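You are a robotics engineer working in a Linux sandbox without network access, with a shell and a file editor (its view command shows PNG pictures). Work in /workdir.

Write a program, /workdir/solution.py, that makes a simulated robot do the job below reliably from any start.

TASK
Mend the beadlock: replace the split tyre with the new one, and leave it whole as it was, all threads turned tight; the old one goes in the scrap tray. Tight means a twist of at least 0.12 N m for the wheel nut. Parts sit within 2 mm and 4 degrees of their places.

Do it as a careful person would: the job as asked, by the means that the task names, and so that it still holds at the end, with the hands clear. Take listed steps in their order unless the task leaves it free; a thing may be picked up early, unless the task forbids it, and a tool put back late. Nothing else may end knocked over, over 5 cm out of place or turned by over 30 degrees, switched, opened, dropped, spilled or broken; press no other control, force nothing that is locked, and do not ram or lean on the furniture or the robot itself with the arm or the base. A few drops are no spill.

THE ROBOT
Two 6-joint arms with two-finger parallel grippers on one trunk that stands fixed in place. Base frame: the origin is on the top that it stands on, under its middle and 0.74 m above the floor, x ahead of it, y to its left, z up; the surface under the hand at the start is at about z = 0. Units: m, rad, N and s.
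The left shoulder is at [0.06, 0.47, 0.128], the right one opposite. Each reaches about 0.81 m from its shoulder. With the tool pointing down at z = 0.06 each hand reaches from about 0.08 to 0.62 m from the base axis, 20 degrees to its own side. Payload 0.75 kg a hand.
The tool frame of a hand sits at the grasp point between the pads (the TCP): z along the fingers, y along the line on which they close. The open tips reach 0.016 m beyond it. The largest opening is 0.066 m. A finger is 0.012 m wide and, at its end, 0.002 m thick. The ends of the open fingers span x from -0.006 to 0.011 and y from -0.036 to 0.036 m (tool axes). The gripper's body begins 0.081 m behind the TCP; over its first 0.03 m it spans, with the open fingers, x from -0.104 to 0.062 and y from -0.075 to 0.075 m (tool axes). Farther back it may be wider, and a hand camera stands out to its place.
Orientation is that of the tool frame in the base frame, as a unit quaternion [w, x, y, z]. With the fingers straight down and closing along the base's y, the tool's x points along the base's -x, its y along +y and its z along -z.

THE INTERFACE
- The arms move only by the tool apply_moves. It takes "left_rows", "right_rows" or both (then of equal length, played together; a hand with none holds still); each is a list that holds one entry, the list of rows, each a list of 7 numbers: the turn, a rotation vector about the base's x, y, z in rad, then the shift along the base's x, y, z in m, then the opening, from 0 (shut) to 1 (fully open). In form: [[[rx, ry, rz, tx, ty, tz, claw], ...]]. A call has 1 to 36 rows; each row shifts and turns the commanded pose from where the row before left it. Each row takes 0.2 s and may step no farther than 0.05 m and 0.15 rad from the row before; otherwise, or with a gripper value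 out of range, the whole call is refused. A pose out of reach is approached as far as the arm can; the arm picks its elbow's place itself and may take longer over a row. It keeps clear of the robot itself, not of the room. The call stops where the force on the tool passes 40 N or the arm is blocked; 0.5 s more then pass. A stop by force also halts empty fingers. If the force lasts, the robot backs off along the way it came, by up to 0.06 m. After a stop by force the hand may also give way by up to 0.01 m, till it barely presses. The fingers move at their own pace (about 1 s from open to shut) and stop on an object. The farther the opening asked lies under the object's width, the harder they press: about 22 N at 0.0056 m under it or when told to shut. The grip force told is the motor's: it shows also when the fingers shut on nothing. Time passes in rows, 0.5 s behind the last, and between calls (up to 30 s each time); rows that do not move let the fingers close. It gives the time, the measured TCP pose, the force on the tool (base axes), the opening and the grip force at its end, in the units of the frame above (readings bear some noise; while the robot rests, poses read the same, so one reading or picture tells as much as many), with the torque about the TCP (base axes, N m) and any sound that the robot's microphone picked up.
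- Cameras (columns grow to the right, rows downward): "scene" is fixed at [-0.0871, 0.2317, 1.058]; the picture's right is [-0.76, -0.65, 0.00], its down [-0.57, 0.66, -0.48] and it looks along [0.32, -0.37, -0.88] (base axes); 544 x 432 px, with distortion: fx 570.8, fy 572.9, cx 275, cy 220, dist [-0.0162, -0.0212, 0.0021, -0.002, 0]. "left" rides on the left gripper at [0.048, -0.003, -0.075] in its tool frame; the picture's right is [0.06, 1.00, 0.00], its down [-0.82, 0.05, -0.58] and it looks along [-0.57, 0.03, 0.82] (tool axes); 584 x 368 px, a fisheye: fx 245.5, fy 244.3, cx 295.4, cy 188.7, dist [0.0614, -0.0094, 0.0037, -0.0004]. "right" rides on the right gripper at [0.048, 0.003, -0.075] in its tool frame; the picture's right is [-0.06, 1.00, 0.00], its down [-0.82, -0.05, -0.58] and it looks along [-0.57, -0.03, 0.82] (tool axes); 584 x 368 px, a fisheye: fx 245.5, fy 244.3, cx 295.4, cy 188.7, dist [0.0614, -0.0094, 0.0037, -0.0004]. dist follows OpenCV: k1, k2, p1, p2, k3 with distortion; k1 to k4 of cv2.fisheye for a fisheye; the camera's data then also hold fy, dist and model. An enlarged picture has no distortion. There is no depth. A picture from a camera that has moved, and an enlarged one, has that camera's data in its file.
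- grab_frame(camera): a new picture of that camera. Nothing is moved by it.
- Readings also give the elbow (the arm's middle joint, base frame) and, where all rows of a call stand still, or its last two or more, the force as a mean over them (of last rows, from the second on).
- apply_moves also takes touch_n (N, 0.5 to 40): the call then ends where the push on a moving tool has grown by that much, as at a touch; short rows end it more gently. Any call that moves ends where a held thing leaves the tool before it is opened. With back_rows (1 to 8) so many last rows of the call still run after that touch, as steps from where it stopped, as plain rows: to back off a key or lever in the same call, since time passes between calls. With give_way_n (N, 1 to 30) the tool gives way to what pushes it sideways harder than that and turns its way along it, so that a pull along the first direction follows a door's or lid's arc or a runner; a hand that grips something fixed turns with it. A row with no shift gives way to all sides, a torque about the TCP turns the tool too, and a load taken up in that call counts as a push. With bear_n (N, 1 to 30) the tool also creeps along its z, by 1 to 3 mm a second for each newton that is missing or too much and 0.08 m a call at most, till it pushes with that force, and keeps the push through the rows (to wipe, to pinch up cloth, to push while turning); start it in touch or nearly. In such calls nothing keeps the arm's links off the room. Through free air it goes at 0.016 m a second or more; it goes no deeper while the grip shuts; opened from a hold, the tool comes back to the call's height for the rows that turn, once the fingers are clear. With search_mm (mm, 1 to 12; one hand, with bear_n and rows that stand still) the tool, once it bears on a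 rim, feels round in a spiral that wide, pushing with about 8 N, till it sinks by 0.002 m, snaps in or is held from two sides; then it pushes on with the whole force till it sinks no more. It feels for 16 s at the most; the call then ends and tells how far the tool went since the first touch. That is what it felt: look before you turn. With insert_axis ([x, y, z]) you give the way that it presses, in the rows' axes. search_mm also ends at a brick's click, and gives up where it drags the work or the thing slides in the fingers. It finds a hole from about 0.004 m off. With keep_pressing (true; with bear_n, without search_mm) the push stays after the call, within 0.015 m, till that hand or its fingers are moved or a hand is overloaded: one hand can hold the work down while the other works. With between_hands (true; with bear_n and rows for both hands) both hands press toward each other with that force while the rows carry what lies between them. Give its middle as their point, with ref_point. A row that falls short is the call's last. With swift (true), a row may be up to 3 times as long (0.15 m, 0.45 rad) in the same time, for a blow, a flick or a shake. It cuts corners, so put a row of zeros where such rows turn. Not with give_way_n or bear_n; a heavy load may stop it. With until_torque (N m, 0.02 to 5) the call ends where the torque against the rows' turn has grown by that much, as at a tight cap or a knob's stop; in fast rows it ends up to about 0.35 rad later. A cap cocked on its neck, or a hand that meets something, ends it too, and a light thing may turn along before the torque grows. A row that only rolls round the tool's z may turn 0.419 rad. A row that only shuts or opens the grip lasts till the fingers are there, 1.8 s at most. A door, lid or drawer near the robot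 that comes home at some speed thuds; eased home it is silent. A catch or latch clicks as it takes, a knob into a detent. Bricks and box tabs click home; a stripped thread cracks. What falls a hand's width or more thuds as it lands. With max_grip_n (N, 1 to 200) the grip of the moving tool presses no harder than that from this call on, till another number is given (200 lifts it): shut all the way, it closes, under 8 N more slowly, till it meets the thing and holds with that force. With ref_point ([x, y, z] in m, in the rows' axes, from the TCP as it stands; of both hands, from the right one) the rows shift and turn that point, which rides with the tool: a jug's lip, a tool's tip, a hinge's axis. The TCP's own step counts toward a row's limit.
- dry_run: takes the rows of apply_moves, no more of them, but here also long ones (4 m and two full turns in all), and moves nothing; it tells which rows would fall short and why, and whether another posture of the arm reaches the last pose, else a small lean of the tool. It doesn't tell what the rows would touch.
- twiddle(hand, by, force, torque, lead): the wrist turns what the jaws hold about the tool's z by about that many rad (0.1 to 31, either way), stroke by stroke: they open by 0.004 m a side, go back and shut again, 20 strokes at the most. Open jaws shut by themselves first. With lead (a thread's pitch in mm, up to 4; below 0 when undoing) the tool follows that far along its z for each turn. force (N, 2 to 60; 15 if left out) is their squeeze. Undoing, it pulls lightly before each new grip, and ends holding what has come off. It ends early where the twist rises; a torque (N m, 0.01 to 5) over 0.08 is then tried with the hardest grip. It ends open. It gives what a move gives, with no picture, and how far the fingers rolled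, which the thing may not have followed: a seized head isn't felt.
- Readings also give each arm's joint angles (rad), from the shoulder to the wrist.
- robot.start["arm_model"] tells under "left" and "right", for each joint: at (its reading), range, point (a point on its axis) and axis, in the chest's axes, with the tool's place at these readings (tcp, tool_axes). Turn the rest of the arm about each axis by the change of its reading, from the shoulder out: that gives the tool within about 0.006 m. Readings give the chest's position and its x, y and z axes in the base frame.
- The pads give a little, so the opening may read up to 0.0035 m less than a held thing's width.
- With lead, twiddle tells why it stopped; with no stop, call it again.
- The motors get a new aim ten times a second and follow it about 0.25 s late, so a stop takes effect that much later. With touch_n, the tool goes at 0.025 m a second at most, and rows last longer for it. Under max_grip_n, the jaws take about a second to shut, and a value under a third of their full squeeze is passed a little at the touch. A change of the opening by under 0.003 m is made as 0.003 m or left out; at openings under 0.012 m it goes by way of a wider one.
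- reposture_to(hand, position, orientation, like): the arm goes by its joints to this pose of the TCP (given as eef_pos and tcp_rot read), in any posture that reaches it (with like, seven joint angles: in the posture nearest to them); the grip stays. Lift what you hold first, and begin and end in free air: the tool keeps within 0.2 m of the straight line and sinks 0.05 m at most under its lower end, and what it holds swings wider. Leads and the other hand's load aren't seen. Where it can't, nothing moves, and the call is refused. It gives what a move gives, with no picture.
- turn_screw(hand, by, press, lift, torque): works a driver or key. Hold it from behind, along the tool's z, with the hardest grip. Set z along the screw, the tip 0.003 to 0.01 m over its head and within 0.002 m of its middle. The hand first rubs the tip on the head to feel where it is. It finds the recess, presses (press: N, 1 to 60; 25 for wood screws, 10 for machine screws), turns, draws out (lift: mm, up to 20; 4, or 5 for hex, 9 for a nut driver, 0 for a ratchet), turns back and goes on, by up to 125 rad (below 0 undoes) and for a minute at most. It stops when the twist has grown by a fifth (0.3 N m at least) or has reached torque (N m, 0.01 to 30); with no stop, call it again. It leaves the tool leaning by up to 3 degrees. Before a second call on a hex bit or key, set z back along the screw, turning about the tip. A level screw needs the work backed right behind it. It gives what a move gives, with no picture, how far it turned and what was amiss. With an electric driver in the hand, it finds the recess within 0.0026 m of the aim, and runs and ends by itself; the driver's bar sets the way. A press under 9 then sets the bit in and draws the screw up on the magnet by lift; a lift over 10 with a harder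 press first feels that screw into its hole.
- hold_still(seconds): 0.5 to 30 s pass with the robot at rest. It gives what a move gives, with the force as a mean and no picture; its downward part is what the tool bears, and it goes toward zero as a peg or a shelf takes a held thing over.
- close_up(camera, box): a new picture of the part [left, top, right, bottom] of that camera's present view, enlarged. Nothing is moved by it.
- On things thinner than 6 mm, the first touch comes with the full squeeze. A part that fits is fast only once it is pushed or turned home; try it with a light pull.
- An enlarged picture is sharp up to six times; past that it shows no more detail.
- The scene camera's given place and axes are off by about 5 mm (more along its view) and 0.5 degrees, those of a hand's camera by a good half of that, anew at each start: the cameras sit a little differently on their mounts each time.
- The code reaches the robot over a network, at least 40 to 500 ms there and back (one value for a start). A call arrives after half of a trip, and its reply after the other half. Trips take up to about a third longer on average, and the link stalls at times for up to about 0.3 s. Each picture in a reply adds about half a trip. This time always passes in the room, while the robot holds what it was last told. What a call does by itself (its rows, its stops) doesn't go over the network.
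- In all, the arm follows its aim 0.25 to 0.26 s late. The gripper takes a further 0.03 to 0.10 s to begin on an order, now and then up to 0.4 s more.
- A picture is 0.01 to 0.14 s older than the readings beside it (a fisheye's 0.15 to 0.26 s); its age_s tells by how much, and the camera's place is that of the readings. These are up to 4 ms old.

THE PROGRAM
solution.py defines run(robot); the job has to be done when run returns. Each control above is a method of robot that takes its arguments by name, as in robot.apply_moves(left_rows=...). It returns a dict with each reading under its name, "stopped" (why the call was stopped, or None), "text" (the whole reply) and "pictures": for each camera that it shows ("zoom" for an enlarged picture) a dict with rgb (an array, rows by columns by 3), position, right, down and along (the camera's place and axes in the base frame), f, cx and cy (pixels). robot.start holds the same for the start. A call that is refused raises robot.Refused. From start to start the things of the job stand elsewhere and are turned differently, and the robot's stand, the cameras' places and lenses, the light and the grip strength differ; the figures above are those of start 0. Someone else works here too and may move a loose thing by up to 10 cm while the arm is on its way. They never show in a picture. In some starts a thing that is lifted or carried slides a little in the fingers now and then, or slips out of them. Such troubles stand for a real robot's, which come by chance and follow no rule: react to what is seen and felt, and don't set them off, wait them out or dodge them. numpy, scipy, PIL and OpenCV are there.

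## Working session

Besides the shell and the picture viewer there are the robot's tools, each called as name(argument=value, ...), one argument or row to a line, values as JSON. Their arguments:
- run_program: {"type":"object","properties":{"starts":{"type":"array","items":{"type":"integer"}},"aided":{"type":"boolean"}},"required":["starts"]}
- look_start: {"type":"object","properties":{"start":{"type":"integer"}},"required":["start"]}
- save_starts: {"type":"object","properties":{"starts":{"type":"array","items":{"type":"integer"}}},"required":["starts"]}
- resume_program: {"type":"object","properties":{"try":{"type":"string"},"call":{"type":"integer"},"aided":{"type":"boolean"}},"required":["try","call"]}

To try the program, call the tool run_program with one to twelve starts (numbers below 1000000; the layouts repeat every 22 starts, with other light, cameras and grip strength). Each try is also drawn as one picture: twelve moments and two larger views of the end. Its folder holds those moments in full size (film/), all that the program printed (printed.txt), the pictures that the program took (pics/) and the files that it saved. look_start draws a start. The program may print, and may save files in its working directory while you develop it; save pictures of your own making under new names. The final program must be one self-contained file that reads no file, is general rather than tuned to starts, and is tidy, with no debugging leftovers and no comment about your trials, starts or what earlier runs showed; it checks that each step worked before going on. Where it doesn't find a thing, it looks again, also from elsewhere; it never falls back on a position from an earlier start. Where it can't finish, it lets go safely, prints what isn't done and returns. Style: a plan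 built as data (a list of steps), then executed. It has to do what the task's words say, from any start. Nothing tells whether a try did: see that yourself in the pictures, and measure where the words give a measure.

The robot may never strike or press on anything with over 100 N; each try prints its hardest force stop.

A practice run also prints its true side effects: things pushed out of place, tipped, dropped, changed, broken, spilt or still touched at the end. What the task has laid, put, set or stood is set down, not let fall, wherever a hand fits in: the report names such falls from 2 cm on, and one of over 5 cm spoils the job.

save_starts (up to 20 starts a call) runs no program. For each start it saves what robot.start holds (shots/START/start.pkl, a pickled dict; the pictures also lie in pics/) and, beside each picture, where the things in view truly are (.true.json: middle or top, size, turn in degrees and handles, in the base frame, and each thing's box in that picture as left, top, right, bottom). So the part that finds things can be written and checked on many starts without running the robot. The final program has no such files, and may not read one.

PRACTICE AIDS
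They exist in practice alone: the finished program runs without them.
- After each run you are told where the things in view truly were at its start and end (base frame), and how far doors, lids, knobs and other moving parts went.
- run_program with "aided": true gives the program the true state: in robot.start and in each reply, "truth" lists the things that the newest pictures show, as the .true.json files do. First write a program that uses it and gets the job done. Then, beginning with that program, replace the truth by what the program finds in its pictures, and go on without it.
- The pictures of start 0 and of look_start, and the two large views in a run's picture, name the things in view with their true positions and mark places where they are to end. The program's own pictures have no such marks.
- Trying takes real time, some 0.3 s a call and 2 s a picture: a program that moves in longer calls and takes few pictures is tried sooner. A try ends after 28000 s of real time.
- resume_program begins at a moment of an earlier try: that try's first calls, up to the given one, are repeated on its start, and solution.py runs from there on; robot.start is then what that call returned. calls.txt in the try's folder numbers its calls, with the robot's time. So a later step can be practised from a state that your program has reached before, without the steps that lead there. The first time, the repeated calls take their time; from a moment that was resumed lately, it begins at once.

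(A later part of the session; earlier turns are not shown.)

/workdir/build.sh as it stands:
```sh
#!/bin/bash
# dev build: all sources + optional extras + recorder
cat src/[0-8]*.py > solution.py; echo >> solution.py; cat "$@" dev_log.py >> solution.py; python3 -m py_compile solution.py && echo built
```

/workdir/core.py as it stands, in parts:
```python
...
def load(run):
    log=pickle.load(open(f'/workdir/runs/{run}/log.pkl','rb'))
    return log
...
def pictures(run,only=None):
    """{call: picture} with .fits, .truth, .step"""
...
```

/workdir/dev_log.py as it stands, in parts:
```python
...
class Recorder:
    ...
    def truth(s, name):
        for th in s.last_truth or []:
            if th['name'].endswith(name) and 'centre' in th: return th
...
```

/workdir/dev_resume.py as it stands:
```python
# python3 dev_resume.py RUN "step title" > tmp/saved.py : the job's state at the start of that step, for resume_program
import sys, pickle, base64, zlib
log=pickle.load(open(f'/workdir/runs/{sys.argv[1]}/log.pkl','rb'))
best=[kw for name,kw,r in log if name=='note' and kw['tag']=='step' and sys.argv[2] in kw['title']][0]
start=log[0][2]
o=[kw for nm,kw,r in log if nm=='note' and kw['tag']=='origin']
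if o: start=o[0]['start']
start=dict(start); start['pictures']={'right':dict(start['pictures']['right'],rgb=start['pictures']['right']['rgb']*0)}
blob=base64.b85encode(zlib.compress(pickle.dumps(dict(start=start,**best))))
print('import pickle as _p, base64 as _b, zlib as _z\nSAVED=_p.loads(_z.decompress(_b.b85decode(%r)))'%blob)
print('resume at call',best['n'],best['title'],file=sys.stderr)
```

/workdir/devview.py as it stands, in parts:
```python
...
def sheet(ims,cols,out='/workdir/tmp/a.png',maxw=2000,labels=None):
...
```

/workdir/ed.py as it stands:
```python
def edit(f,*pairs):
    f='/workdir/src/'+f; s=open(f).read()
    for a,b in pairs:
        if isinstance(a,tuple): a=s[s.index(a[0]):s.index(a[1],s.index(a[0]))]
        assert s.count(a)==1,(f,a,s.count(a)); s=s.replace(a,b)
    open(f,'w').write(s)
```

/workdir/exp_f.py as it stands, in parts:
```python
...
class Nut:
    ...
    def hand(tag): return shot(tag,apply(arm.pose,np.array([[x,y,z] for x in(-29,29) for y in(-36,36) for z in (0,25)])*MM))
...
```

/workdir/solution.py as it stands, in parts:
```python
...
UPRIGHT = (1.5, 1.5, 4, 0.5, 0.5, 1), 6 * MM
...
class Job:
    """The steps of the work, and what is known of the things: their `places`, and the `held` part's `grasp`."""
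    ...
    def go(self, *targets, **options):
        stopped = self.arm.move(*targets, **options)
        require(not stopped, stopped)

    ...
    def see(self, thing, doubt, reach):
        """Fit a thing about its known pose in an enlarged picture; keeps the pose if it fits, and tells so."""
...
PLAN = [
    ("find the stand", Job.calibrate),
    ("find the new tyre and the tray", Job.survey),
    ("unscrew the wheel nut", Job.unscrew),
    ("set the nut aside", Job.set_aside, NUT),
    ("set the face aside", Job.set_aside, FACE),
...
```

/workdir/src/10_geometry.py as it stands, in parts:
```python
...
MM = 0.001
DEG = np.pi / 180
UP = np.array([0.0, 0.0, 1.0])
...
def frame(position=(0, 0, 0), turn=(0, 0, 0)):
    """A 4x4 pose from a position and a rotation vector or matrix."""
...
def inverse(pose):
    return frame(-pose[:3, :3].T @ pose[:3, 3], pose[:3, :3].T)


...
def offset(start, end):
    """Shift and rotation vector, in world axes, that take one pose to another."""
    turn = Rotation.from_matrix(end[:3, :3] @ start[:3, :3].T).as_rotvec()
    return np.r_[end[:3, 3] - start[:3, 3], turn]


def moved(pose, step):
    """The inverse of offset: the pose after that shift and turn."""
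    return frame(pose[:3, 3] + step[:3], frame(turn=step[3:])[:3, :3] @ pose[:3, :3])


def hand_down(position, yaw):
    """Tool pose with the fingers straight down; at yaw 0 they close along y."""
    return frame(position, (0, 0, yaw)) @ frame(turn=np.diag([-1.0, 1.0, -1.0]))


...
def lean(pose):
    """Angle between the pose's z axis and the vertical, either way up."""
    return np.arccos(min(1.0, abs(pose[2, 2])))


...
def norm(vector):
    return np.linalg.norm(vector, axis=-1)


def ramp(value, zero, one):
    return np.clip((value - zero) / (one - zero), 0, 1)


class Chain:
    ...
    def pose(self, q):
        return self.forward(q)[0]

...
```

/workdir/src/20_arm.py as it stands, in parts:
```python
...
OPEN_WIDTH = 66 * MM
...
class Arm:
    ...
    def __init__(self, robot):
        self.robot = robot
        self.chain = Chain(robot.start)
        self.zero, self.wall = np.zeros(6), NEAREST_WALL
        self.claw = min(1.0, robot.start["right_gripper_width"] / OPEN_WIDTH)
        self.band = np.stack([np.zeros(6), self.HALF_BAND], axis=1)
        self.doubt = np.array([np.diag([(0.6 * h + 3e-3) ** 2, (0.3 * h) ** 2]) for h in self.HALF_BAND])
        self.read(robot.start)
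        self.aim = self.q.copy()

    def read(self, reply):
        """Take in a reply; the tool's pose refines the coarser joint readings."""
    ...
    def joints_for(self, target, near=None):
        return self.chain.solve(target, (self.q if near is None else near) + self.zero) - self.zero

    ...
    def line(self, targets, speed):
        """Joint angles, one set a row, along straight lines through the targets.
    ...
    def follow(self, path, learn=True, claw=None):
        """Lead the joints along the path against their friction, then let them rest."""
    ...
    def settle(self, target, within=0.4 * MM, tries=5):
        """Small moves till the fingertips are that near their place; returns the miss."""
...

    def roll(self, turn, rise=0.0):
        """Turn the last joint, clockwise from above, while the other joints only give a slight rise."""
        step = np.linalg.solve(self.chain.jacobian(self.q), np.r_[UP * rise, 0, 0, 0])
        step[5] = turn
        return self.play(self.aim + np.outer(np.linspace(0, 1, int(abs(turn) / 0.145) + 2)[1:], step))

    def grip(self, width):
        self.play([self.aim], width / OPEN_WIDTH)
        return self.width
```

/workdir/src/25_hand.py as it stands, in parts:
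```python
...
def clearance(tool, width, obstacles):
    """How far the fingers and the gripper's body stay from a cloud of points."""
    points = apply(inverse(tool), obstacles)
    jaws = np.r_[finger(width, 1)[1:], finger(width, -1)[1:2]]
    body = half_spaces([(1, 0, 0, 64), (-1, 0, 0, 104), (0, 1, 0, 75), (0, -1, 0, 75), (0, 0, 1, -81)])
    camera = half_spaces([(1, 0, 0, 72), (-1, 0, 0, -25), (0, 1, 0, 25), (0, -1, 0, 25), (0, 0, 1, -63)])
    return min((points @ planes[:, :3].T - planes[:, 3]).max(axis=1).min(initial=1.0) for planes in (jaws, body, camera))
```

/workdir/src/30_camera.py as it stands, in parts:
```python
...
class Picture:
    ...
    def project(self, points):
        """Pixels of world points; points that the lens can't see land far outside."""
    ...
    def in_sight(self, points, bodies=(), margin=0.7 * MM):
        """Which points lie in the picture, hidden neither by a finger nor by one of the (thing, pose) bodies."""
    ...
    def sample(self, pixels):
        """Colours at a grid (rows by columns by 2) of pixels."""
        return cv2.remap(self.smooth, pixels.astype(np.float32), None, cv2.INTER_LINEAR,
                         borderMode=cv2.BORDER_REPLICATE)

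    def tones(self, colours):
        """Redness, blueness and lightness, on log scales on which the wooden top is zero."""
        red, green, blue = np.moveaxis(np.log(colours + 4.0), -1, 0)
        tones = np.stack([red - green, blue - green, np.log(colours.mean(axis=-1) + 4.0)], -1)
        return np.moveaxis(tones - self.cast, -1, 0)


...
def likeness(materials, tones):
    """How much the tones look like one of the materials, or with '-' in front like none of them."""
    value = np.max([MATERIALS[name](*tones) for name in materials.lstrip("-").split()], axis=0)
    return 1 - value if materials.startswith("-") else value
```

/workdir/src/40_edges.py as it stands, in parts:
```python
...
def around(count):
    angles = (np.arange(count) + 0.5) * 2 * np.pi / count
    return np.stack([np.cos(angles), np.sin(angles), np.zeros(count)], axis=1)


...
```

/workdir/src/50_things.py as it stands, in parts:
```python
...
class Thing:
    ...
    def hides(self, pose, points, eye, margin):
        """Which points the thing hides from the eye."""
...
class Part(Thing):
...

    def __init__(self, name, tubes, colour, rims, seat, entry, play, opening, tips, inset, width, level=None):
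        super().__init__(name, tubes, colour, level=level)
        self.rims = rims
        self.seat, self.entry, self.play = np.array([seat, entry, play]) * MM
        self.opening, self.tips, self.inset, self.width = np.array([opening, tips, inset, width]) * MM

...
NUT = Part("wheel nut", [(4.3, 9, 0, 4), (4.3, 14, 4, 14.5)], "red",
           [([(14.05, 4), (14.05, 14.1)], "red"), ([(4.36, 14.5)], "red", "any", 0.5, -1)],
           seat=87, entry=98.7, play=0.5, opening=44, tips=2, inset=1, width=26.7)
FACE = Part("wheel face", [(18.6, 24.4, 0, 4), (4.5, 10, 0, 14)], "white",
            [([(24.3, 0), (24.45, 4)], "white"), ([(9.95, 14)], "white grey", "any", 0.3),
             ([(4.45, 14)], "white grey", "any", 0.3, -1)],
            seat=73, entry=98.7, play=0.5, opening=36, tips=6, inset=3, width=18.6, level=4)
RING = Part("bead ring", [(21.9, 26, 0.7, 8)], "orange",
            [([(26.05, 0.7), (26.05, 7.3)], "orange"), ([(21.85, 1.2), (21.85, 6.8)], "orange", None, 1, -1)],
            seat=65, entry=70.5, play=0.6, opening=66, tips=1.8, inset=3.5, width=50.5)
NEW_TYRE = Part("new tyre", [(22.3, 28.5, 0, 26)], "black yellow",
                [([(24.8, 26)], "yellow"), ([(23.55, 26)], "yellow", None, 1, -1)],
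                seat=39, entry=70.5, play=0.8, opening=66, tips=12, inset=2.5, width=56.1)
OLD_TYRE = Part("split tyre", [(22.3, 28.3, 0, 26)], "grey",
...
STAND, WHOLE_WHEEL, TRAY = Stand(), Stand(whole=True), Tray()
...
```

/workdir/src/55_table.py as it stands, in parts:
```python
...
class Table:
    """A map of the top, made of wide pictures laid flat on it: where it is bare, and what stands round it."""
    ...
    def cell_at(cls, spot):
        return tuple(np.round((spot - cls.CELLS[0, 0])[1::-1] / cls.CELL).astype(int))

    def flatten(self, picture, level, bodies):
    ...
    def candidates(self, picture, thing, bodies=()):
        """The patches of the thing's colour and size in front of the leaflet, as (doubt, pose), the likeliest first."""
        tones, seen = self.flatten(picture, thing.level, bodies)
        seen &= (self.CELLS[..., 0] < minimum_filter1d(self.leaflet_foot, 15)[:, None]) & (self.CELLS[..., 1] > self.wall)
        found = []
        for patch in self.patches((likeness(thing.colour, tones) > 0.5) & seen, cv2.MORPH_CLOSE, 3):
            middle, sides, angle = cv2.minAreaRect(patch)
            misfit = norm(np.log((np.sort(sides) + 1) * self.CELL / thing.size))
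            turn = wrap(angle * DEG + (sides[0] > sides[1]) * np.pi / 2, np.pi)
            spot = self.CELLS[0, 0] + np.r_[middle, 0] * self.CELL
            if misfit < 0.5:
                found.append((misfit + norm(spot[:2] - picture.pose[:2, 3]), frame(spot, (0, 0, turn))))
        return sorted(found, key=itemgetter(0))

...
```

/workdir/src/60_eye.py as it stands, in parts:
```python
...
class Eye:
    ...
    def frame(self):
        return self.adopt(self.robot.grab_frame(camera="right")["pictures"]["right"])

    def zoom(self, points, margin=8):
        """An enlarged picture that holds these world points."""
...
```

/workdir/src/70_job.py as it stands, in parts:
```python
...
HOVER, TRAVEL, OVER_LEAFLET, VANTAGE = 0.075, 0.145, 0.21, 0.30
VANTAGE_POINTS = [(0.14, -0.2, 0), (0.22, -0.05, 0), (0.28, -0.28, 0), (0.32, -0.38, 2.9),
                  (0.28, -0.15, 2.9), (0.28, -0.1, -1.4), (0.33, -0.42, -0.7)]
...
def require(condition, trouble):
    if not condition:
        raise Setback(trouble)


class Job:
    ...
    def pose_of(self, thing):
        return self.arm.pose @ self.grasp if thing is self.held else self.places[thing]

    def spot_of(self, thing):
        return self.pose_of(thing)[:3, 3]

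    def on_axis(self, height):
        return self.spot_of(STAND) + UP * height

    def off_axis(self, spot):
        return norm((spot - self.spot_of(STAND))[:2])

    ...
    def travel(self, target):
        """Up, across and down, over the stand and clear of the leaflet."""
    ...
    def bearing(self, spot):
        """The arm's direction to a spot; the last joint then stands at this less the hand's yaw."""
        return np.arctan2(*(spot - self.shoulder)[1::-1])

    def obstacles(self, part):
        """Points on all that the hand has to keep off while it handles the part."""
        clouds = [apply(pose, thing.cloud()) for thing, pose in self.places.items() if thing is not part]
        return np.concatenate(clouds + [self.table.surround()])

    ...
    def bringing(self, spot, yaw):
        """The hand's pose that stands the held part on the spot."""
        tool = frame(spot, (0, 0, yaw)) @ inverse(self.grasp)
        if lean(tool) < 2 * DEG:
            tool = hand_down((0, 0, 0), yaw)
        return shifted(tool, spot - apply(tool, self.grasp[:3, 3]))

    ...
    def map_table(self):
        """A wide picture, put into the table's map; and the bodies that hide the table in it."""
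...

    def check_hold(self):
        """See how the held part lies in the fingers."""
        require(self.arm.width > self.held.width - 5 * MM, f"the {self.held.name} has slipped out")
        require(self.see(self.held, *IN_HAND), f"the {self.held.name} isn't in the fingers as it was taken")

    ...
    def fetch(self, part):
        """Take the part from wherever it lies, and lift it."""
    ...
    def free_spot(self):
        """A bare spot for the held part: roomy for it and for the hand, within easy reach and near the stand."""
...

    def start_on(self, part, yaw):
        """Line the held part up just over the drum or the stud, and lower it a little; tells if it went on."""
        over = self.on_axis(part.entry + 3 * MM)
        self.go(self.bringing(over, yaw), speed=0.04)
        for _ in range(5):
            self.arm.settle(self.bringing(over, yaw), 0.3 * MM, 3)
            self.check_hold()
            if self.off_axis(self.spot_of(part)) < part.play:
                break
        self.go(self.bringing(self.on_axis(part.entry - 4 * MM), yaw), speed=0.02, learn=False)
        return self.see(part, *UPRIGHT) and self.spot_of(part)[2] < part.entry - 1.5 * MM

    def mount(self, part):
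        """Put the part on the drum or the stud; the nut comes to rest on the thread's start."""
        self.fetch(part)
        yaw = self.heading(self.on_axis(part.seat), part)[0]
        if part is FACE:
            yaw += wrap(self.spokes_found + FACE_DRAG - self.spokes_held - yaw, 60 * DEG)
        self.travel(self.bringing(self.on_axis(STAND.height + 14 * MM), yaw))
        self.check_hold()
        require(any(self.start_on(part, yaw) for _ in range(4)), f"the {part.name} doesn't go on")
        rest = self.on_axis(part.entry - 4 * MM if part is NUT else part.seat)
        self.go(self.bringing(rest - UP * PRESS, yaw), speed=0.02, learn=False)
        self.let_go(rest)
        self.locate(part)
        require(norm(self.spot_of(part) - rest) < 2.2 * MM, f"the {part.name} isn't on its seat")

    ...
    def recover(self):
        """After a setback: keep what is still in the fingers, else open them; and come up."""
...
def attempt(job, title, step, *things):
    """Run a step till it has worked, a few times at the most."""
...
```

View /workdir/tmp/a.png

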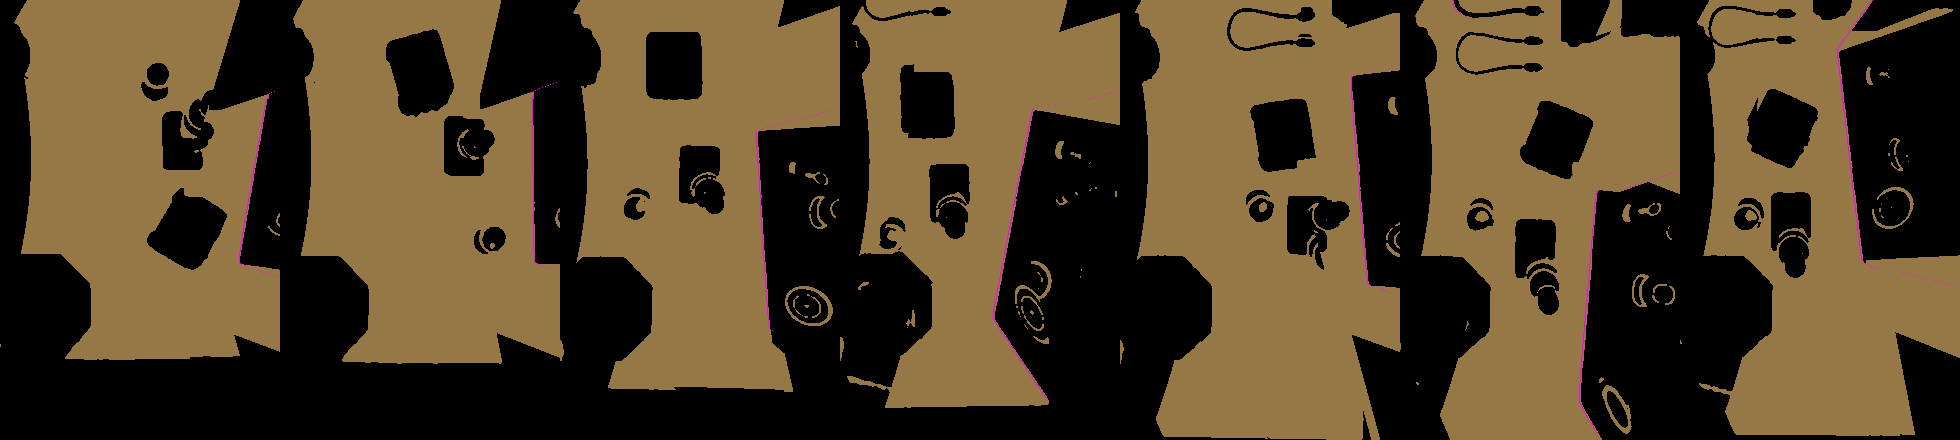

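```bash
cd /workdir; python3 - <<'E'
from ed import edit
edit('20_arm.py',('''    def roll(self''','''    def wriggle(self, target):
        """A short move, kept up while the last joint turns to and fro, so that a part on a rim slides in."""
        twist = 0.14 * np.array([0, 0, 0, 1, 2, 1, 0, -1, -2, -1, 0])
        path = self.q + np.outer(np.minimum(np.arange(len(twist)) / 2, 1), self.joints_for(target) - self.q)
        path[:, 5] += twist
        return self.follow(path, learn=False)

    def roll(self'''))
E
cat > exp_h.py <<'E'
def experiment(robot):
    job=Job(robot); job.table=Table(); part=PLAN[0][2]; rng=np.random.default_rng(1)
    job.fetch(part); yaw=0; job.travel(job.bringing(job.on_axis(STAND.height+14*MM),yaw)); job.check_hold()
    rel=lambda:((job.spot_of(part)-job.on_axis(0))/MM).round(1)
    for k in range(14):
        off=around(7)[k%7]*(0.9 if k<7 else 1.5)*MM; over=job.on_axis(part.entry+3*MM)+off
        job.go(job.bringing(over,yaw),speed=0.04); job.arm.settle(job.bringing(over,yaw),0.3*MM,3); job.check_hold(); line=[rel()]
        job.go(job.bringing(job.on_axis(part.entry-4*MM)+off,yaw),speed=0.02,learn=False); job.see(part,*UPRIGHT); line.append(rel())
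        for i in range(4):
            if job.spot_of(part)[2]<part.entry-2.8*MM: break
            miss=(job.spot_of(part)-job.on_axis(0))*(1,1,0)
            job.arm.wriggle(job.bringing(job.on_axis(part.entry-4*MM)-0.5*miss,yaw)); job.see(part,*UPRIGHT); line.append(rel())
        print('R',k,*line,'tilt %.1f'%(lean(job.pose_of(part))/DEG))
E
python3 dev_resume.py 023_start15 "put on the nut" > tmp/saved.py; ./build.sh tmp/saved.py exp_h.py
```

```text
builtresume at call 285 put on the nut
```

resume_program(
  try="023_start15",
  call=285,
  aided=true,
)

```text
start 15: the program ran to its end; ended at 648 s after 95 calls; force stops 0; side effects: none; picture: runs/024_start15/film.png
truly, at the start (base frame, m): new tyre middle [0.209, -0.178, 0.013], turned -12.0 degrees; bead ring middle [0.347, -0.2, 0.069], turned -90.0 degrees; spoked wheel face middle [0.347, -0.2, 0.08], turned -90.0 degrees; wheel nut middle [0.347, -0.2, 0.094], turned -90.0 degrees; split tyre middle [0.347, -0.2, 0.052], turned -90.0 degrees; scrap tray top [0.319, -0.037, 0.004], turned -58.0 degrees; white plug middle [0.339, 0.379, 0.005], turned -90.0 degrees; blue plug middle [0.339, 0.321, 0.006], turned -90.0 degrees; blue lead middle [0.242, 0.295, 0.003]; blue plug middle [0.339, 0.269, 0.006], turned -90.0 degrees; wiring chart middle [0.606, 0.43, 0.133], turned -90.0 degrees; red plug middle [0.339, 0.211, 0.006], turned -90.0 degrees; red lead middle [0.242, 0.185, 0.003]; red plug middle [0.339, 0.159, 0.006], turned -90.0 degrees
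truly, at the end (base frame, m): new tyre middle [0.347, -0.199, 0.052], turned -12.0 degrees; bead ring middle [0.347, -0.2, 0.069], turned -90.0 degrees; spoked wheel face middle [0.347, -0.2, 0.08], turned -83.0 degrees; wheel nut middle [0.347, -0.2, 0.102], turned -79.0 degrees; split tyre middle [0.319, -0.036, 0.017], turned -89.0 degrees; scrap tray top [0.319, -0.037, 0.004], turned -58.0 degrees; scrap tray middle [0.319, -0.037, 0.015], turned -58.0 degrees; wheel leaflet middle [0.622, -0.097, 0.133], turned -92.0 degrees; white plug middle [0.339, 0.379, 0.005], turned -90.0 degrees; blue plug middle [0.339, 0.321, 0.006], turned -90.0 degrees; blue lead middle [0.242, 0.295, 0.003]; blue plug middle [0.339, 0.269, 0.006], turned -90.0 degrees; wiring chart middle [0.606, 0.43, 0.133], turned -90.0 degrees; red plug middle [0.339, 0.159, 0.006], turned -90.0 degrees; red plug middle [0.339, 0.211, 0.006], turned -90.0 degrees; red lead middle [0.242, 0.185, 0.003]
Traceback (most recent call last):
  File "solution.py", line 1345, in run
    try: _run(rec)
         ~~~~^^^^^
  File "solution.py", line 1274, in experiment
    job.go(job.bringing(over,yaw),speed=0.04); job.arm.settle(job.bringing(over,yaw),0.3*MM,3); job.check_hold(); line=[rel()]
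    ~~~~~~^^^^^^^^^^^^^^^^^^^^^^^^^^^^^^^^^^^
  File "solution.py", line 875, in go
    require(not stopped, stopped)
    ~~~~~~~^^^^^^^^^^^^^^^^^^^^^^
  File "solution.py", line 832, in require
    raise Setback(trouble)
<run_path>.Setback: stopped in row 5 (right hand): the held thing left the tool; the commanded pose is now the measured one
R 0 [  1.6   0.7 100.4] [ 3.4  0.9 97.5] [-0.  -0.2 95.6] tilt 0.8
R 1 [ -0.3   0.9 102.2] [ 0.2  0.7 97.7] [-0.5 -0.2 95.4] tilt 0.3
R 2 [  0.2   0.7 103.5] [-0.8 -0.  95.3] tilt 0.3
R 3 [ -0.6  -0.9 101.8] [-1.  -0.1 95.3] tilt 0.3
R 4 [ -0.9  -1.4 102.7] [-0.9 -0.  95.3] tilt 0.3
R 5 [  0.3  -1.8 101.3] [ 0.7  0.1 98.2] [-1.   0.  95.3] tilt 0.3
R 6 [-1.1 -0.  95.5] [-0.9 -0.1 95.4] tilt 0.5
R 7 [-1.   0.  95.4] [-1.   0.  95.3] tilt 0.6
R 8 [-1.1 -0.  95.4] [-1.   0.  95.3] tilt 0.5
   !! call 380 stopped: stopped in row 5 (right hand): the held thing left the tool; the commanded pose is now the measured one
Traceback (most recent call last):
<run_path>.Setback: stopped in row 5 (right hand): the held thing left the tool; the commanded pose is now the measured one
cpu 3 s
```

```bash
cd /workdir; cat > q.py <<'E'
from core import *
import glob
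for d in sorted(glob.glob('runs/02[23]*')):
    log=load(d[5:]); step=''; out={}; stand=None
    for name,kw,r in log:
        if name!='note': continue
        if kw['tag']=='step': step=kw['title']
        if kw['tag']=='fit':
            if kw['thing']=='tyre stand': stand=kw['guess']; continue
            if stand is None or kw['share']<0.6: continue
            p=(kw['fit'][:3,3]-stand[:3,3])/MM
            if kw['thing']=='wheel nut' and p[2]<95.9 and norm(p[:2])<3:
                held=any(True for _ in [0] if abs((inverse(kw['tool'])@kw['fit'])[2,3])<0.025)
                out.setdefault(step[:7]+('' if held else '^'),[]).append(p[:2])
            if kw['thing']=='wheel face' and 72<p[2]<96 and norm(p[:2])<3: out.setdefault('F'+step[:3],[]).append(p[:2])
    print(d[5:],' '.join('%s %.1f,%.1f |'%(k,*np.mean(v,axis=0)) for k,v in out.items()))
E
python3 q.py
```

```text
022_start1 unscrew^ -0.1,0.2 | unscrew 0.1,0.3 | Fset -0.2,-0.0 | Fput -0.2,0.3 | put on ^ -0.5,-0.0 | turn th^ 0.2,-0.1 | turn th 0.6,0.1 |
022_start12 unscrew^ 0.0,0.0 | unscrew 0.1,0.1 | Fset -0.1,0.1 | Fput -0.3,0.5 | put on  -0.4,0.1 | put on ^ -0.2,0.1 | turn th^ 0.3,-0.0 | turn th 0.3,-0.0 |
022_start14 unscrew^ -0.0,0.1 | unscrew 0.0,0.1 | Fset -0.0,0.0 | Fput -0.0,0.3 | put on  -0.1,-0.1 | put on ^ -0.1,0.0 | turn th^ -0.0,-0.0 | turn th 0.0,-0.0 |
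022_start18 unscrew^ -0.1,0.2 | unscrew 0.1,0.2 |
022_start20 unscrew^ -0.1,0.1 | unscrew 0.1,0.2 |
022_start4 unscrew^ -0.2,-0.1 | unscrew 0.0,-0.1 | Fset -0.2,0.0 | Fput 0.1,-0.2 | put on  -0.3,-0.1 | put on ^ 0.0,-0.0 | turn th^ 0.0,-0.1 | turn th 0.4,-0.2 |
023_start10 unscrew^ -0.1,-0.0 | unscrew 0.3,0.0 | Fset -0.2,0.0 | Fput -0.0,0.6 | put on  -0.5,0.1 | put on ^ -0.2,0.0 | turn th^ 0.1,-0.1 | turn th 0.4,-0.1 |
023_start11 unscrew^ -0.3,-0.2 | unscrew 0.1,-0.1 | Fset -0.2,-0.1 | Fput 0.2,0.3 | put on  -0.3,-0.1 | put on ^ 0.1,0.2 | turn th^ 0.2,-0.1 | turn th 0.5,0.0 |
023_start15 unscrew^ -0.1,0.2 | unscrew 0.1,0.2 | Fset -0.3,-0.0 | Fput -0.6,0.3 | put on  -0.6,-0.0 | put on ^ -0.3,-0.1 | turn th^ 0.1,-0.1 | turn th 0.5,0.0 |
023_start16 unscrew^ -0.1,0.1 | unscrew 0.1,0.1 | Fset -0.2,-0.0 | Fput 0.2,0.2 | put on ^ -0.2,-0.0 | turn th^ -0.0,-0.1 | turn th 0.5,0.0 |
023_start18 unscrew^ -0.1,0.1 | unscrew 0.1,0.2 | Fset -0.2,0.0 | Fput -0.5,0.4 | put on  -0.5,-0.0 | put on ^ -0.3,-0.0 | turn th^ 0.1,-0.1 | turn th 0.3,0.0 |
023_start19 unscrew^ -0.1,0.1 | unscrew 0.1,0.2 | Fset -0.1,0.0 | Fput -0.1,0.4 | put on  -0.3,-0.1 | put on ^ -0.3,-0.0 | turn th^ 0.0,-0.1 | turn th 0.3,0.1 |
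023_start2 
023_start20 unscrew^ -0.1,0.2 | unscrew 0.1,0.3 | Fset -0.2,-0.2 |
023_start3 
023_start6 unscrew^ -0.2,-0.0 | unscrew 0.1,0.1 | Fset -0.3,0.1 | Fput -0.0,0.1 | put on  -0.6,0.0 | put on ^ -0.3,-0.1 | turn th^ 0.1,-0.0 | turn th 0.4,-0.0 |
023_start7 unscrew^ -0.0,-0.0 | unscrew 0.2,0.0 | Fset -0.2,-0.1 | Fput -0.0,-0.1 | put on  -0.2,-0.1 | put on ^ -0.0,-0.0 | turn th^ 0.2,-0.1 | turn th 0.4,-0.2 |
023_start9 unscrew^ 0.2,-0.2 | unscrew 0.1,0.0 | Fset -0.0,-0.1 | Fput -0.3,-0.6 | put on  -0.4,-0.1 | put on ^ -0.1,-0.1 | turn th^ 0.2,-0.1 | turn th 0.2,0.0 |
```

```bash
cd /workdir; python3 - <<'E'
from ed import edit
edit('70_job.py',(('    def start_on(self','    def mount(self'),'''    def start_on(self, part, yaw):
        """Line the held part up just over the drum or the stud, and work it on a little; tells if it went on."""
        over, inside = self.on_axis(part.entry + 3 * MM), self.on_axis(part.entry - 4.5 * MM)
        self.go(self.bringing(over, yaw), speed=0.04)
        for _ in range(3):
            self.arm.settle(self.bringing(over, yaw), 0.4 * MM, 3)
            self.check_hold()
            if self.off_axis(self.spot_of(part)) < part.play:
                break
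        self.go(self.bringing(inside, yaw), speed=0.02, learn=False)
        for wriggles in range(4):
            if wriggles:
                stopped = self.arm.wriggle(self.bringing(inside - (self.spot_of(part) - inside) * (0.5, 0.5, 0), yaw))
                require(not stopped, stopped)
            self.check_hold()
            if self.spot_of(part)[2] < inside[2] + 1.9 * MM:
                return True
        return False

'''))
edit('50_things.py',("seat=87, entry=98.7, play=0.5","seat=87, entry=98.7, play=0.7"),("seat=73, entry=98.7, play=0.5","seat=73, entry=98.7, play=0.7"),("play=0.6","play=0.8"))
E
cat > exp_i.py <<'E'
def experiment(robot):
    job=Job(robot); job.table=Table(); rng=np.random.default_rng(int(robot.start['right_eef_pos'][0]*1e4)); arm=job.arm
    def report(part):
        job.travel(hand_down((0.14,-0.2,0.3),0)); job.map_table(); t=robot.truth(part.name)
        if t is None: job.travel(hand_down((0.3,-0.3,0.3),2.9)); job.map_table(); t=robot.truth(part.name)
        return t
    for x,y,yaw in VANTAGE_POINTS[:4]: job.travel(hand_down((x,y,VANTAGE),yaw)); job.map_table()
    for part in (NUT,FACE,RING,NEW_TYRE):
        for k in range(7):
            try:
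                job.fetch(part); spot=job.free_spot(); way=around(12)[rng.integers(12)]
                over=k>=3; end=(job.on_axis(0)+way*rng.uniform(0.01,0.06)) if over else spot
                job.travel(hand_down(end+UP*TRAVEL-way*0.05,0))
                path=arm.line([hand_down(end+UP*TRAVEL+way*0.04,0)],0.15); aims=path[1:]+arm.band[:,0]
                rows=[]; pose=arm.chain.pose(arm.aim)
                for i,a in enumerate(aims):
                    st=offset(pose,arm.chain.pose(a)); pose=arm.chain.pose(a); rows.append([*map(float,st[3:]),*map(float,st[:3]),float(min(1,(part.width+0.006)/0.066))])
                arm.read(robot.apply_moves(right_rows=[rows])); arm.aim=aims[-1]; arm.claw=rows[-1][-1]; job.held=None
                t=report(part); print('R',part.name,'stand' if over else 'table',((end-job.on_axis(0))[:2]/MM).round(),'->',t and ((np.array(t['centre'])-end)/MM).round(),t and t['tilt'])
                if not t or t['tilt']>3 or t['centre'][2]>0.02: job.places.pop(part); break
                job.places[part]=frame((*t['centre'][:2],0))
            except Setback as e: print('R setback',e); job.recover(); job.places.pop(part,None); break
E
for s in 11 16 19 10; do grep "== put on the new" runs/023_start$s/out.txt; done
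python3 dev_resume.py 023_start11 "put on the new" > tmp/saved.py; ./build.sh tmp/saved.py exp_i.py
```

```text
== put on the new tyre call 193 t 384
== put on the new tyre call 189 t 385
== put on the new tyre call 186 t 402
== put on the new tyre call 187 t 407
builtresume at call 193 put on the new tyre
```

resume_program(
  try="023_start11",
  call=193,
  aided=true,
)

```text
start 11: the program ran to its end; ended at 835 s after 242 calls; force stops 0; side effects: none; picture: runs/025_start11/film.png
truly, at the start (base frame, m): new tyre middle [0.251, -0.26, 0.013], turned -92.0 degrees; bead ring middle [0.347, -0.3, 0.069], turned -90.0 degrees; spoked wheel face middle [0.347, -0.3, 0.08], turned -90.0 degrees; wheel nut middle [0.347, -0.3, 0.094], turned -90.0 degrees; split tyre middle [0.347, -0.3, 0.052], turned -90.0 degrees; scrap tray top [0.289, -0.118, 0.004], turned -80.0 degrees; wiring chart middle [0.606, 0.33, 0.133], turned -90.0 degrees; wheel leaflet middle [0.545, -0.202, 0.133], turned -84.0 degrees; white plug middle [0.339, 0.279, 0.005], turned -90.0 degrees; blue plug middle [0.339, 0.221, 0.006], turned -90.0 degrees; scrap tray middle [0.289, -0.118, 0.015], turned -80.0 degrees; blue plug middle [0.339, 0.169, 0.006], turned -90.0 degrees; blue lead middle [0.242, 0.195, 0.003]
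truly, at the end (base frame, m): new tyre middle [0.15, -0.268, 0.013], turned -65.0 degrees; bead ring middle [0.279, -0.306, 0.026], turned 169.0 degrees; spoked wheel face middle [0.301, -0.27, 0.011], turned 159.0 degrees; wheel nut middle [0.357, -0.383, 0.014], turned -170.0 degrees; split tyre middle [0.289, -0.116, 0.017], turned -90.0 degrees; scrap tray top [0.289, -0.117, 0.004], turned -79.0 degrees; wiring chart middle [0.606, 0.33, 0.133], turned -90.0 degrees; scrap tray middle [0.289, -0.117, 0.015], turned -79.0 degrees; white plug middle [0.339, 0.279, 0.005], turned -90.0 degrees; blue plug middle [0.339, 0.221, 0.006], turned -90.0 degrees; blue plug middle [0.339, 0.169, 0.006], turned -90.0 degrees; red lead middle [0.242, 0.085, 0.003]; blue lead middle [0.242, 0.195, 0.003]; red plug middle [0.339, 0.059, 0.006], turned -90.0 degrees
R wheel nut table [ -22. -212.] -> [-52.  22.   8.] 0
R wheel nut table [-192.  138.] -> [-21.  54.   8.] 0
R wheel nut table [ -22. -212.] -> [-19.  58.   8.] 0
R wheel nut stand [-13.  47.] -> [-10.  36.   8.] 0
R wheel nut stand [-4. 13.] -> [  9. -88.  14.] 90
R wheel face table [ -22. -212.] -> [-42. -28.   7.] 0
R wheel face table [ -72. -112.] -> [-42.  42.   7.] 0
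R wheel face table [ -22. -212.] -> [-41.  50.   7.] 0
R wheel face stand [ 29. -29.] -> [-78.  67.  11.] 145
R bead ring table [ -22. -212.] -> [  3. -39.   4.] 0
   !! call 394 stopped: stopped in row 15 (right hand): the held thing left the tool; the commanded pose is now the measured one
R setback stopped in row 15 (right hand): the held thing left the tool; the commanded pose is now the measured one
R new tyre table [-172.   98.] -> [-64.  19.  13.] 0
R new tyre table [-142.   68.] -> [-60. -28.  13.] 180
cpu 16 s
```

```bash
cd /workdir; grep -n -B6 -A3 "call 394" runs/025_start11/out.txt | cut -c1-200; cat > q.py <<'E'
from devview import *
log=load('025_start11'); n=193
for name,kw,r in log[1:]:
    if name=='note': continue
    n+=1
    if 389<=n<=397 and name=='apply_moves': print(n,len(kw['right_rows'][0]),r['time'],r['right_eef_pos'],r['right_gripper_width'],r.get('sound'),r['text'][:200].replace('\n',' '))
ps=pictures('025_start11',lambda n,s:True); ks=[k for k,p in ps.items() if p.kind=='grab_frame'][-2:]
sheet([cv2.resize(ps[k].rgb[:260,100:480],None,fx=2.6,fy=2.6,interpolation=cv2.INTER_CUBIC) for k in ks],2,labels=ks)
E
python3 q.py
```

```text
48-  375 bead ring n138 0.97 at [161.8 -269.3 0.8] d[0.2 0.1 -0.1] tilt 0.3 hand [3.6 0.3 17.7] w65.9 | true [157. -265. 0.] y-89.0 t0
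49-  378 bead ring n124 0.97 at [161.1 -269.7 57.9] d[0.1 0.2 0.1] tilt 0.1 hand [3.6 0.2 17.8] w50.6 | true [156. -266. 57.] y-89.0 t0
50-R bead ring table [ -22. -212.] -> [  3. -39.   4.] 0
51-  385 bead ring n141 0.99 at [331.5 -566.9 -1.2] d[-1.5 -7.9 -1.2] tilt 0.8 hand [-2.7 -9.5 72.7] w65.9 | true [333. -559. 0.] y-98.0 t0
52-  390 bead ring n134 0.94 at [331.6 -566.7 -1.2] d[0.1 0.2 0.] tilt 0.7 hand [3.8 0.1 18.] w65.9 | true [333. -559. 0.] y-98.0 t0
53-  393 bead ring n126 0.98 at [332.3 -567.3 58.] d[0.6 0. 0.3] tilt 0.3 hand [3.8 0. 18.] w50.6 | true [333. -559. 59.] y-98.0 t0
54:   !! call 394 stopped: stopped in row 15 (right hand): the held thing left the tool; the commanded pose is now the measured one
55-R setback stopped in row 15 (right hand): the held thing left the tool; the commanded pose is now the measured one
56-  399 new tyre n127 0.89 at [255.5 -265.7 0.5] d[-1.4 1.1 0.5] tilt 0.1 hand [-0.7 1.7 72.9] w65.9 | true [250. -260. 0.] y-92.0 t0
57-  403 new tyre n127 0.89 at [254.8 -265.3 0.6] d[-0.7 0.4 0.1] tilt 0.1 hand [2.9 0.7 26.9] w65.9 | true [250. -259. 0.] y-92.0 t0
389 5 758.3 [0.3374, -0.5592, 0.0176] 0.0659 None time: 758.3 left_eef_pos: [0.3972, 0.4695, 0.2952] left_tcp_rot: [-0.004, -0.002, 1.0, 0.003] left_force: [0.2, 0.0, 0.6] left_ft_torque: [-0.01, 0.01, 0.02] left_gripper_width: 0.0659 left_grip_force
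391 1 760.0 [0.3379, -0.5588, 0.0177] 0.0506 None time: 760.0 left_eef_pos: [0.3972, 0.4695, 0.2952] left_tcp_rot: [-0.004, -0.002, 1.0, 0.003] left_force: [0.0, 0.3, 0.5] left_mean force: [0.12, -0.17, 0.06] left_ft_torque: [0.0, -0.01, -0.01] left_
392 12 763.0 [0.3386, -0.5578, 0.0765] 0.0506 None time: 763.0 left_eef_pos: [0.3972, 0.4695, 0.2952] left_tcp_rot: [-0.004, -0.002, 1.0, 0.003] left_force: [0.0, 0.1, 0.5] left_ft_torque: [0.02, -0.03, 0.01] left_gripper_width: 0.0659 left_grip_force
394 22 768.0 [0.2321, -0.2602, 0.1453] 0.0 None time: 768.0 left_eef_pos: [0.3972, 0.4695, 0.2952] left_tcp_rot: [-0.004, -0.002, 1.0, 0.003] left_force: [-0.3, -0.6, 0.3] left_ft_torque: [0.02, -0.04, -0.03] left_gripper_width: 0.0659 left_grip_fo
395 1 769.2 [0.2321, -0.2602, 0.1453] 0.0179 None time: 769.2 left_eef_pos: [0.3972, 0.4695, 0.2952] left_tcp_rot: [-0.004, -0.002, 1.0, 0.003] left_force: [0.1, -0.2, 0.0] left_mean force: [-0.15, 0.19, -0.21] left_ft_torque: [-0.02, 0.02, -0.01] le
396 5 770.9 [0.2321, -0.2602, 0.1453] 0.0179 None time: 770.9 left_eef_pos: [0.3972, 0.4695, 0.2952] left_tcp_rot: [-0.004, -0.002, 1.0, 0.003] left_force: [0.6, 0.4, -0.8] left_mean force: [0.22, -0.15, 0.05] left_ft_torque: [0.0, -0.01, -0.01] left
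397 1 772.3 [0.2321, -0.2602, 0.1454] 0.0659 None time: 772.3 left_eef_pos: [0.3972, 0.4695, 0.2952] left_tcp_rot: [-0.004, -0.002, 1.0, 0.003] left_force: [0.4, 0.3, -0.1] left_mean force: [-0.18, -0.05, 0.19] left_ft_torque: [0.01, 0.02, 0.0] left_
```

View /workdir/tmp/a.png

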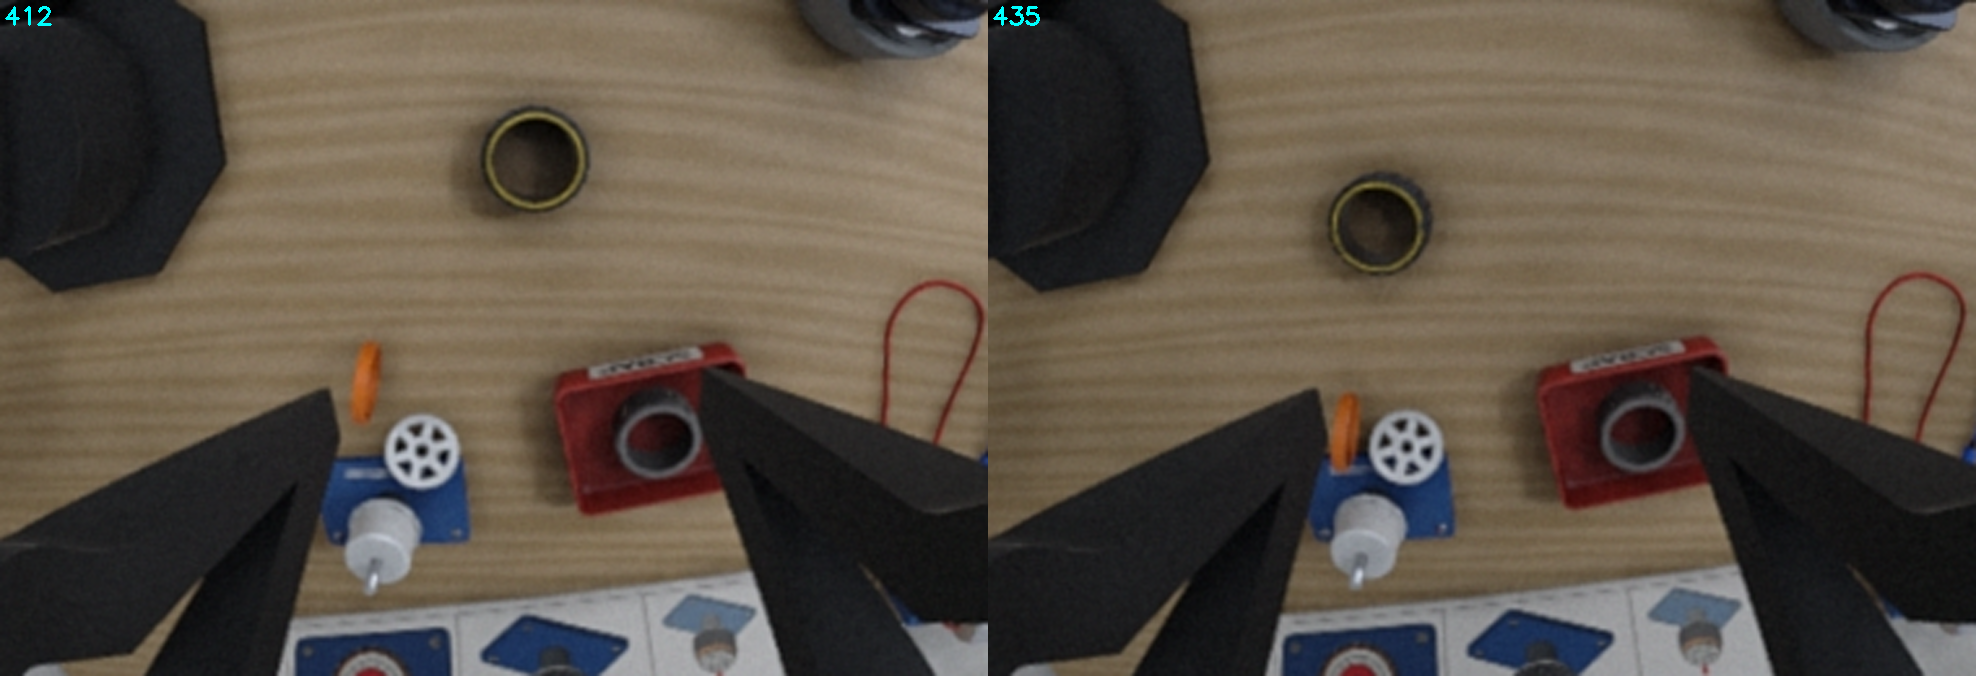

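```bash
cd /workdir; cat > src/58_fallen.py <<'E'


# ---------------------------------------------------------------- a part that lies anyhow

class Silhouette:
    """How much a picture shows of a part's colour, on a screen of points behind a spot."""

    def __init__(self, picture, part, spot, span, bodies, table):
        self.eye = picture.pose[:3, 3]
        ray = spot - self.eye
        sideways = unit(np.cross(picture.pose[:3, 1], ray))
        right, down = np.meshgrid(*[np.linspace(-span, span, 56)] * 2)
        rays = ray + right[..., None] * sideways + down[..., None] * np.cross(unit(ray), sideways)
        points = self.eye + 1.4 * rays
        colour = likeness(part.colour, picture.tones(picture.sample(picture.project(points)))).ravel()
        points, rays = points.reshape(-1, 3), rays.reshape(-1, 3)
        ground = self.eye - rays * self.eye[2] / np.minimum(rays[:, 2:], -1e-6)
        seen = picture.in_sight(points, bodies) & (table.in_front(ground) | (colour < 0.3))
        self.points, self.colour = points[seen], colour[seen]


def meeting_point(silhouettes):
    """The point nearest to the lines of sight through the silhouettes' middles."""
    across = [np.eye(3) - np.outer(*[unit(s.colour @ (s.points - s.eye))] * 2) for s in silhouettes]
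    return np.linalg.lstsq(sum(across), sum(a @ s.eye for a, s in zip(across, silhouettes)), rcond=None)[0]


def overlap(part, middle, silhouettes):
    """Common area over joint area of the silhouettes and the part, given its middle's pose."""
    common = joint = 0.0
    for silhouette in silhouettes:
        covered = part.hides(middle @ frame(-UP * part.waist), silhouette.points, silhouette.eye, 0)
        common += silhouette.colour[covered].sum()
        joint += covered.sum() + silhouette.colour[~covered].sum()
    return common / (joint + 1.0)


def climb(part, seeds, silhouettes, shift, turn):
    """Improve poses of the part's middle by ever smaller random steps; the best as (overlap, pose)."""
    random = np.random.default_rng(0)
    ranked = [(overlap(part, seed, silhouettes), seed) for seed in seeds]
    for scale in np.geomspace(1, 0.1, 6):
        for index, best in enumerate(ranked):
            for step in random.normal(size=(int(16 / scale ** 0.6), 6)) * np.repeat([shift, turn], 3) * scale:
                pose = moved(best[1], step * (random.random(6) < 0.6))
                best = max(best, (overlap(part, pose, silhouettes), pose), key=itemgetter(0))
            ranked[index] = best
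        ranked = sorted(ranked, key=itemgetter(0), reverse=True)[:len(ranked) // 2 + 1]
    return ranked[0]


def any_way_up(spot):
    """Poses on a spot whose axes spread all round."""
    tilts = [(0, 0, 0), (np.pi, 0, 0), *around(6) * 0.8, *around(10) * np.pi / 2, *around(6) * (np.pi - 0.8)]
    return [frame(spot, tilt) for tilt in tilts]
E
python3 - <<'E'
from ed import edit
edit('10_geometry.py',('def ramp(','''def unit(vector):
    return vector / (norm(vector) + 1e-12)


def ramp('''))
edit('50_things.py',("tips, inset, width, level=None):\n        super().__init__(name, tubes, colour, level=level)\n        self.rims = rims\n",
"tips, inset, width):\n        super().__init__(name, tubes, colour)\n        self.rims, self.reversible = rims, len(tubes) == 1\n        self.level = self.waist = self.tubes[self.tubes[:, 1].argmax(), 2:].mean()\n"),
("width=18.6, level=4)","width=18.6)"))
edit('55_table.py',('''        return tuple(np.round((spot - cls.CELLS[0, 0])[1::-1] / cls.CELL).astype(int))
''','''        index = np.round((spot - cls.CELLS[0, 0])[..., 1::-1] / cls.CELL).clip(0, np.subtract(cls.CELLS.shape[:2], 1))
        return tuple(np.moveaxis(index.astype(int), -1, 0))

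    def in_front(self, spots):
        """Which spots lie on this side of the leaflet and the wall."""
        foot = minimum_filter1d(self.leaflet_foot, 15)[self.cell_at(spots)[0]]
        return (spots[..., 0] < foot - 2 * MM) & (spots[..., 1] > self.wall + 2 * MM)
'''),
("        seen &= (self.CELLS[..., 0] < minimum_filter1d(self.leaflet_foot, 15)[:, None]) & (self.CELLS[..., 1] > self.wall)\n","        seen &= self.in_front(self.CELLS)\n"))
edit('70_job.py',('''    def check_hold(self''','''    def look_round(self, spot):
        """Enlarged pictures of what lies about a spot, from every side that has room for the hand."""
        pictures, cloud = [], self.obstacles(None)
        for wrist in np.linspace(-2.6, 2.6, 6):
            pose = hand_down((*spot[:2], TRAVEL), self.bearing(spot) - wrist) @ frame((0.5 * (TRAVEL - spot[2]), 0, 0))
            if clearance(pose, OPEN_WIDTH, cloud) > 10 * MM and norm(pose[:2, 3] - self.shoulder[:2]) > 0.16:
                self.travel(pose)
                pictures.append(self.eye.zoom(spot + around(8) * 60 * MM))
        return pictures

    def check_hold(self'''))
E
cat > exp_i.py <<'E'
def experiment(robot):
    job=Job(robot); job.table=Table(); rng=np.random.default_rng(SEED); arm=job.arm
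    def report(part):
        for x,y,yaw in VANTAGE_POINTS:
            job.travel(hand_down((x,y,VANTAGE),yaw)); job.map_table(); t=robot.truth(part.name)
            if t: return t
    def throw(job,part):
        job.fetch(part); spot=job.free_spot(); way=around(12)[rng.integers(12)]
        end=job.on_axis(0)+way*rng.uniform(0.005,0.035)
        job.travel(hand_down(end+UP*TRAVEL,0)); arm.grip(part.width+0.006); job.held=None; job.places.pop(part); arm.grip(OPEN_WIDTH)
        t=report(part); print('R',part.name,t and ((np.array(t['centre'])-job.on_axis(0))/MM).round(),t and t['tilt'])
        if t:
            attempt(job,'look '+part.name,lambda j:j.look_round(np.array(t['centre'])+rng.normal(size=3)*0.006))
    for x,y,yaw in VANTAGE_POINTS[:4]: job.travel(hand_down((x,y,VANTAGE),yaw)); job.map_table()
    for k in rng.permutation(4): attempt(job,'throw',throw,(NUT,FACE,RING,NEW_TYRE)[k])
    attempt(job,'end',lambda j:None)
E
echo "SEED=1" > tmp/seed.py; ./build.sh tmp/saved.py tmp/seed.py exp_i.py
```

```text
built
```

resume_program(
  try="023_start11",
  call=193,
  aided=true,
)

```text
start 11: the program ran to its end; ended at 620 s after 120 calls; force stops 0; side effects: none; picture: runs/026_start11/film.png
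truly, at the start (base frame, m): new tyre middle [0.251, -0.26, 0.013], turned -92.0 degrees; bead ring middle [0.347, -0.3, 0.069], turned -90.0 degrees; spoked wheel face middle [0.347, -0.3, 0.08], turned -90.0 degrees; wheel nut middle [0.347, -0.3, 0.094], turned -90.0 degrees; split tyre middle [0.347, -0.3, 0.052], turned -90.0 degrees; scrap tray top [0.289, -0.118, 0.004], turned -80.0 degrees; wiring chart middle [0.606, 0.33, 0.133], turned -90.0 degrees; wheel leaflet middle [0.545, -0.202, 0.133], turned -84.0 degrees; white plug middle [0.339, 0.279, 0.005], turned -90.0 degrees; blue plug middle [0.339, 0.221, 0.006], turned -90.0 degrees; scrap tray middle [0.289, -0.118, 0.015], turned -80.0 degrees; blue plug middle [0.339, 0.169, 0.006], turned -90.0 degrees; blue lead middle [0.242, 0.195, 0.003]
truly, at the end (base frame, m): new tyre middle [0.333, -0.301, 0.082], turned -158.0 degrees; bead ring middle [0.347, -0.301, 0.066], turned -100.0 degrees; spoked wheel face middle [0.381, -0.127, 0.007], turned -78.0 degrees; wheel nut middle [0.447, -0.279, 0.014], turned -100.0 degrees; split tyre middle [0.289, -0.117, 0.017], turned -90.0 degrees; scrap tray top [0.289, -0.118, 0.004], turned -80.0 degrees; scrap tray middle [0.289, -0.118, 0.015], turned -80.0 degrees; wheel leaflet middle [0.545, -0.202, 0.133], turned -84.0 degrees; wiring chart middle [0.606, 0.33, 0.133], turned -90.0 degrees; white plug middle [0.339, 0.279, 0.005], turned -90.0 degrees; red plug middle [0.339, 0.059, 0.006], turned -90.0 degrees; blue plug middle [0.339, 0.221, 0.006], turned -90.0 degrees; red lead middle [0.242, 0.085, 0.003]; red plug middle [0.339, 0.111, 0.006], turned -90.0 degrees; blue plug middle [0.339, 0.169, 0.006], turned -90.0 degrees; blue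 lead middle [0.242, 0.195, 0.003]
R wheel nut [95. 29. 14.] 145
R wheel face [ 29. 181.   7.] 180
R bead ring [-5.  5. 67.] 27
R new tyre [-19.   7.  82.] 24
cpu 6 s
```

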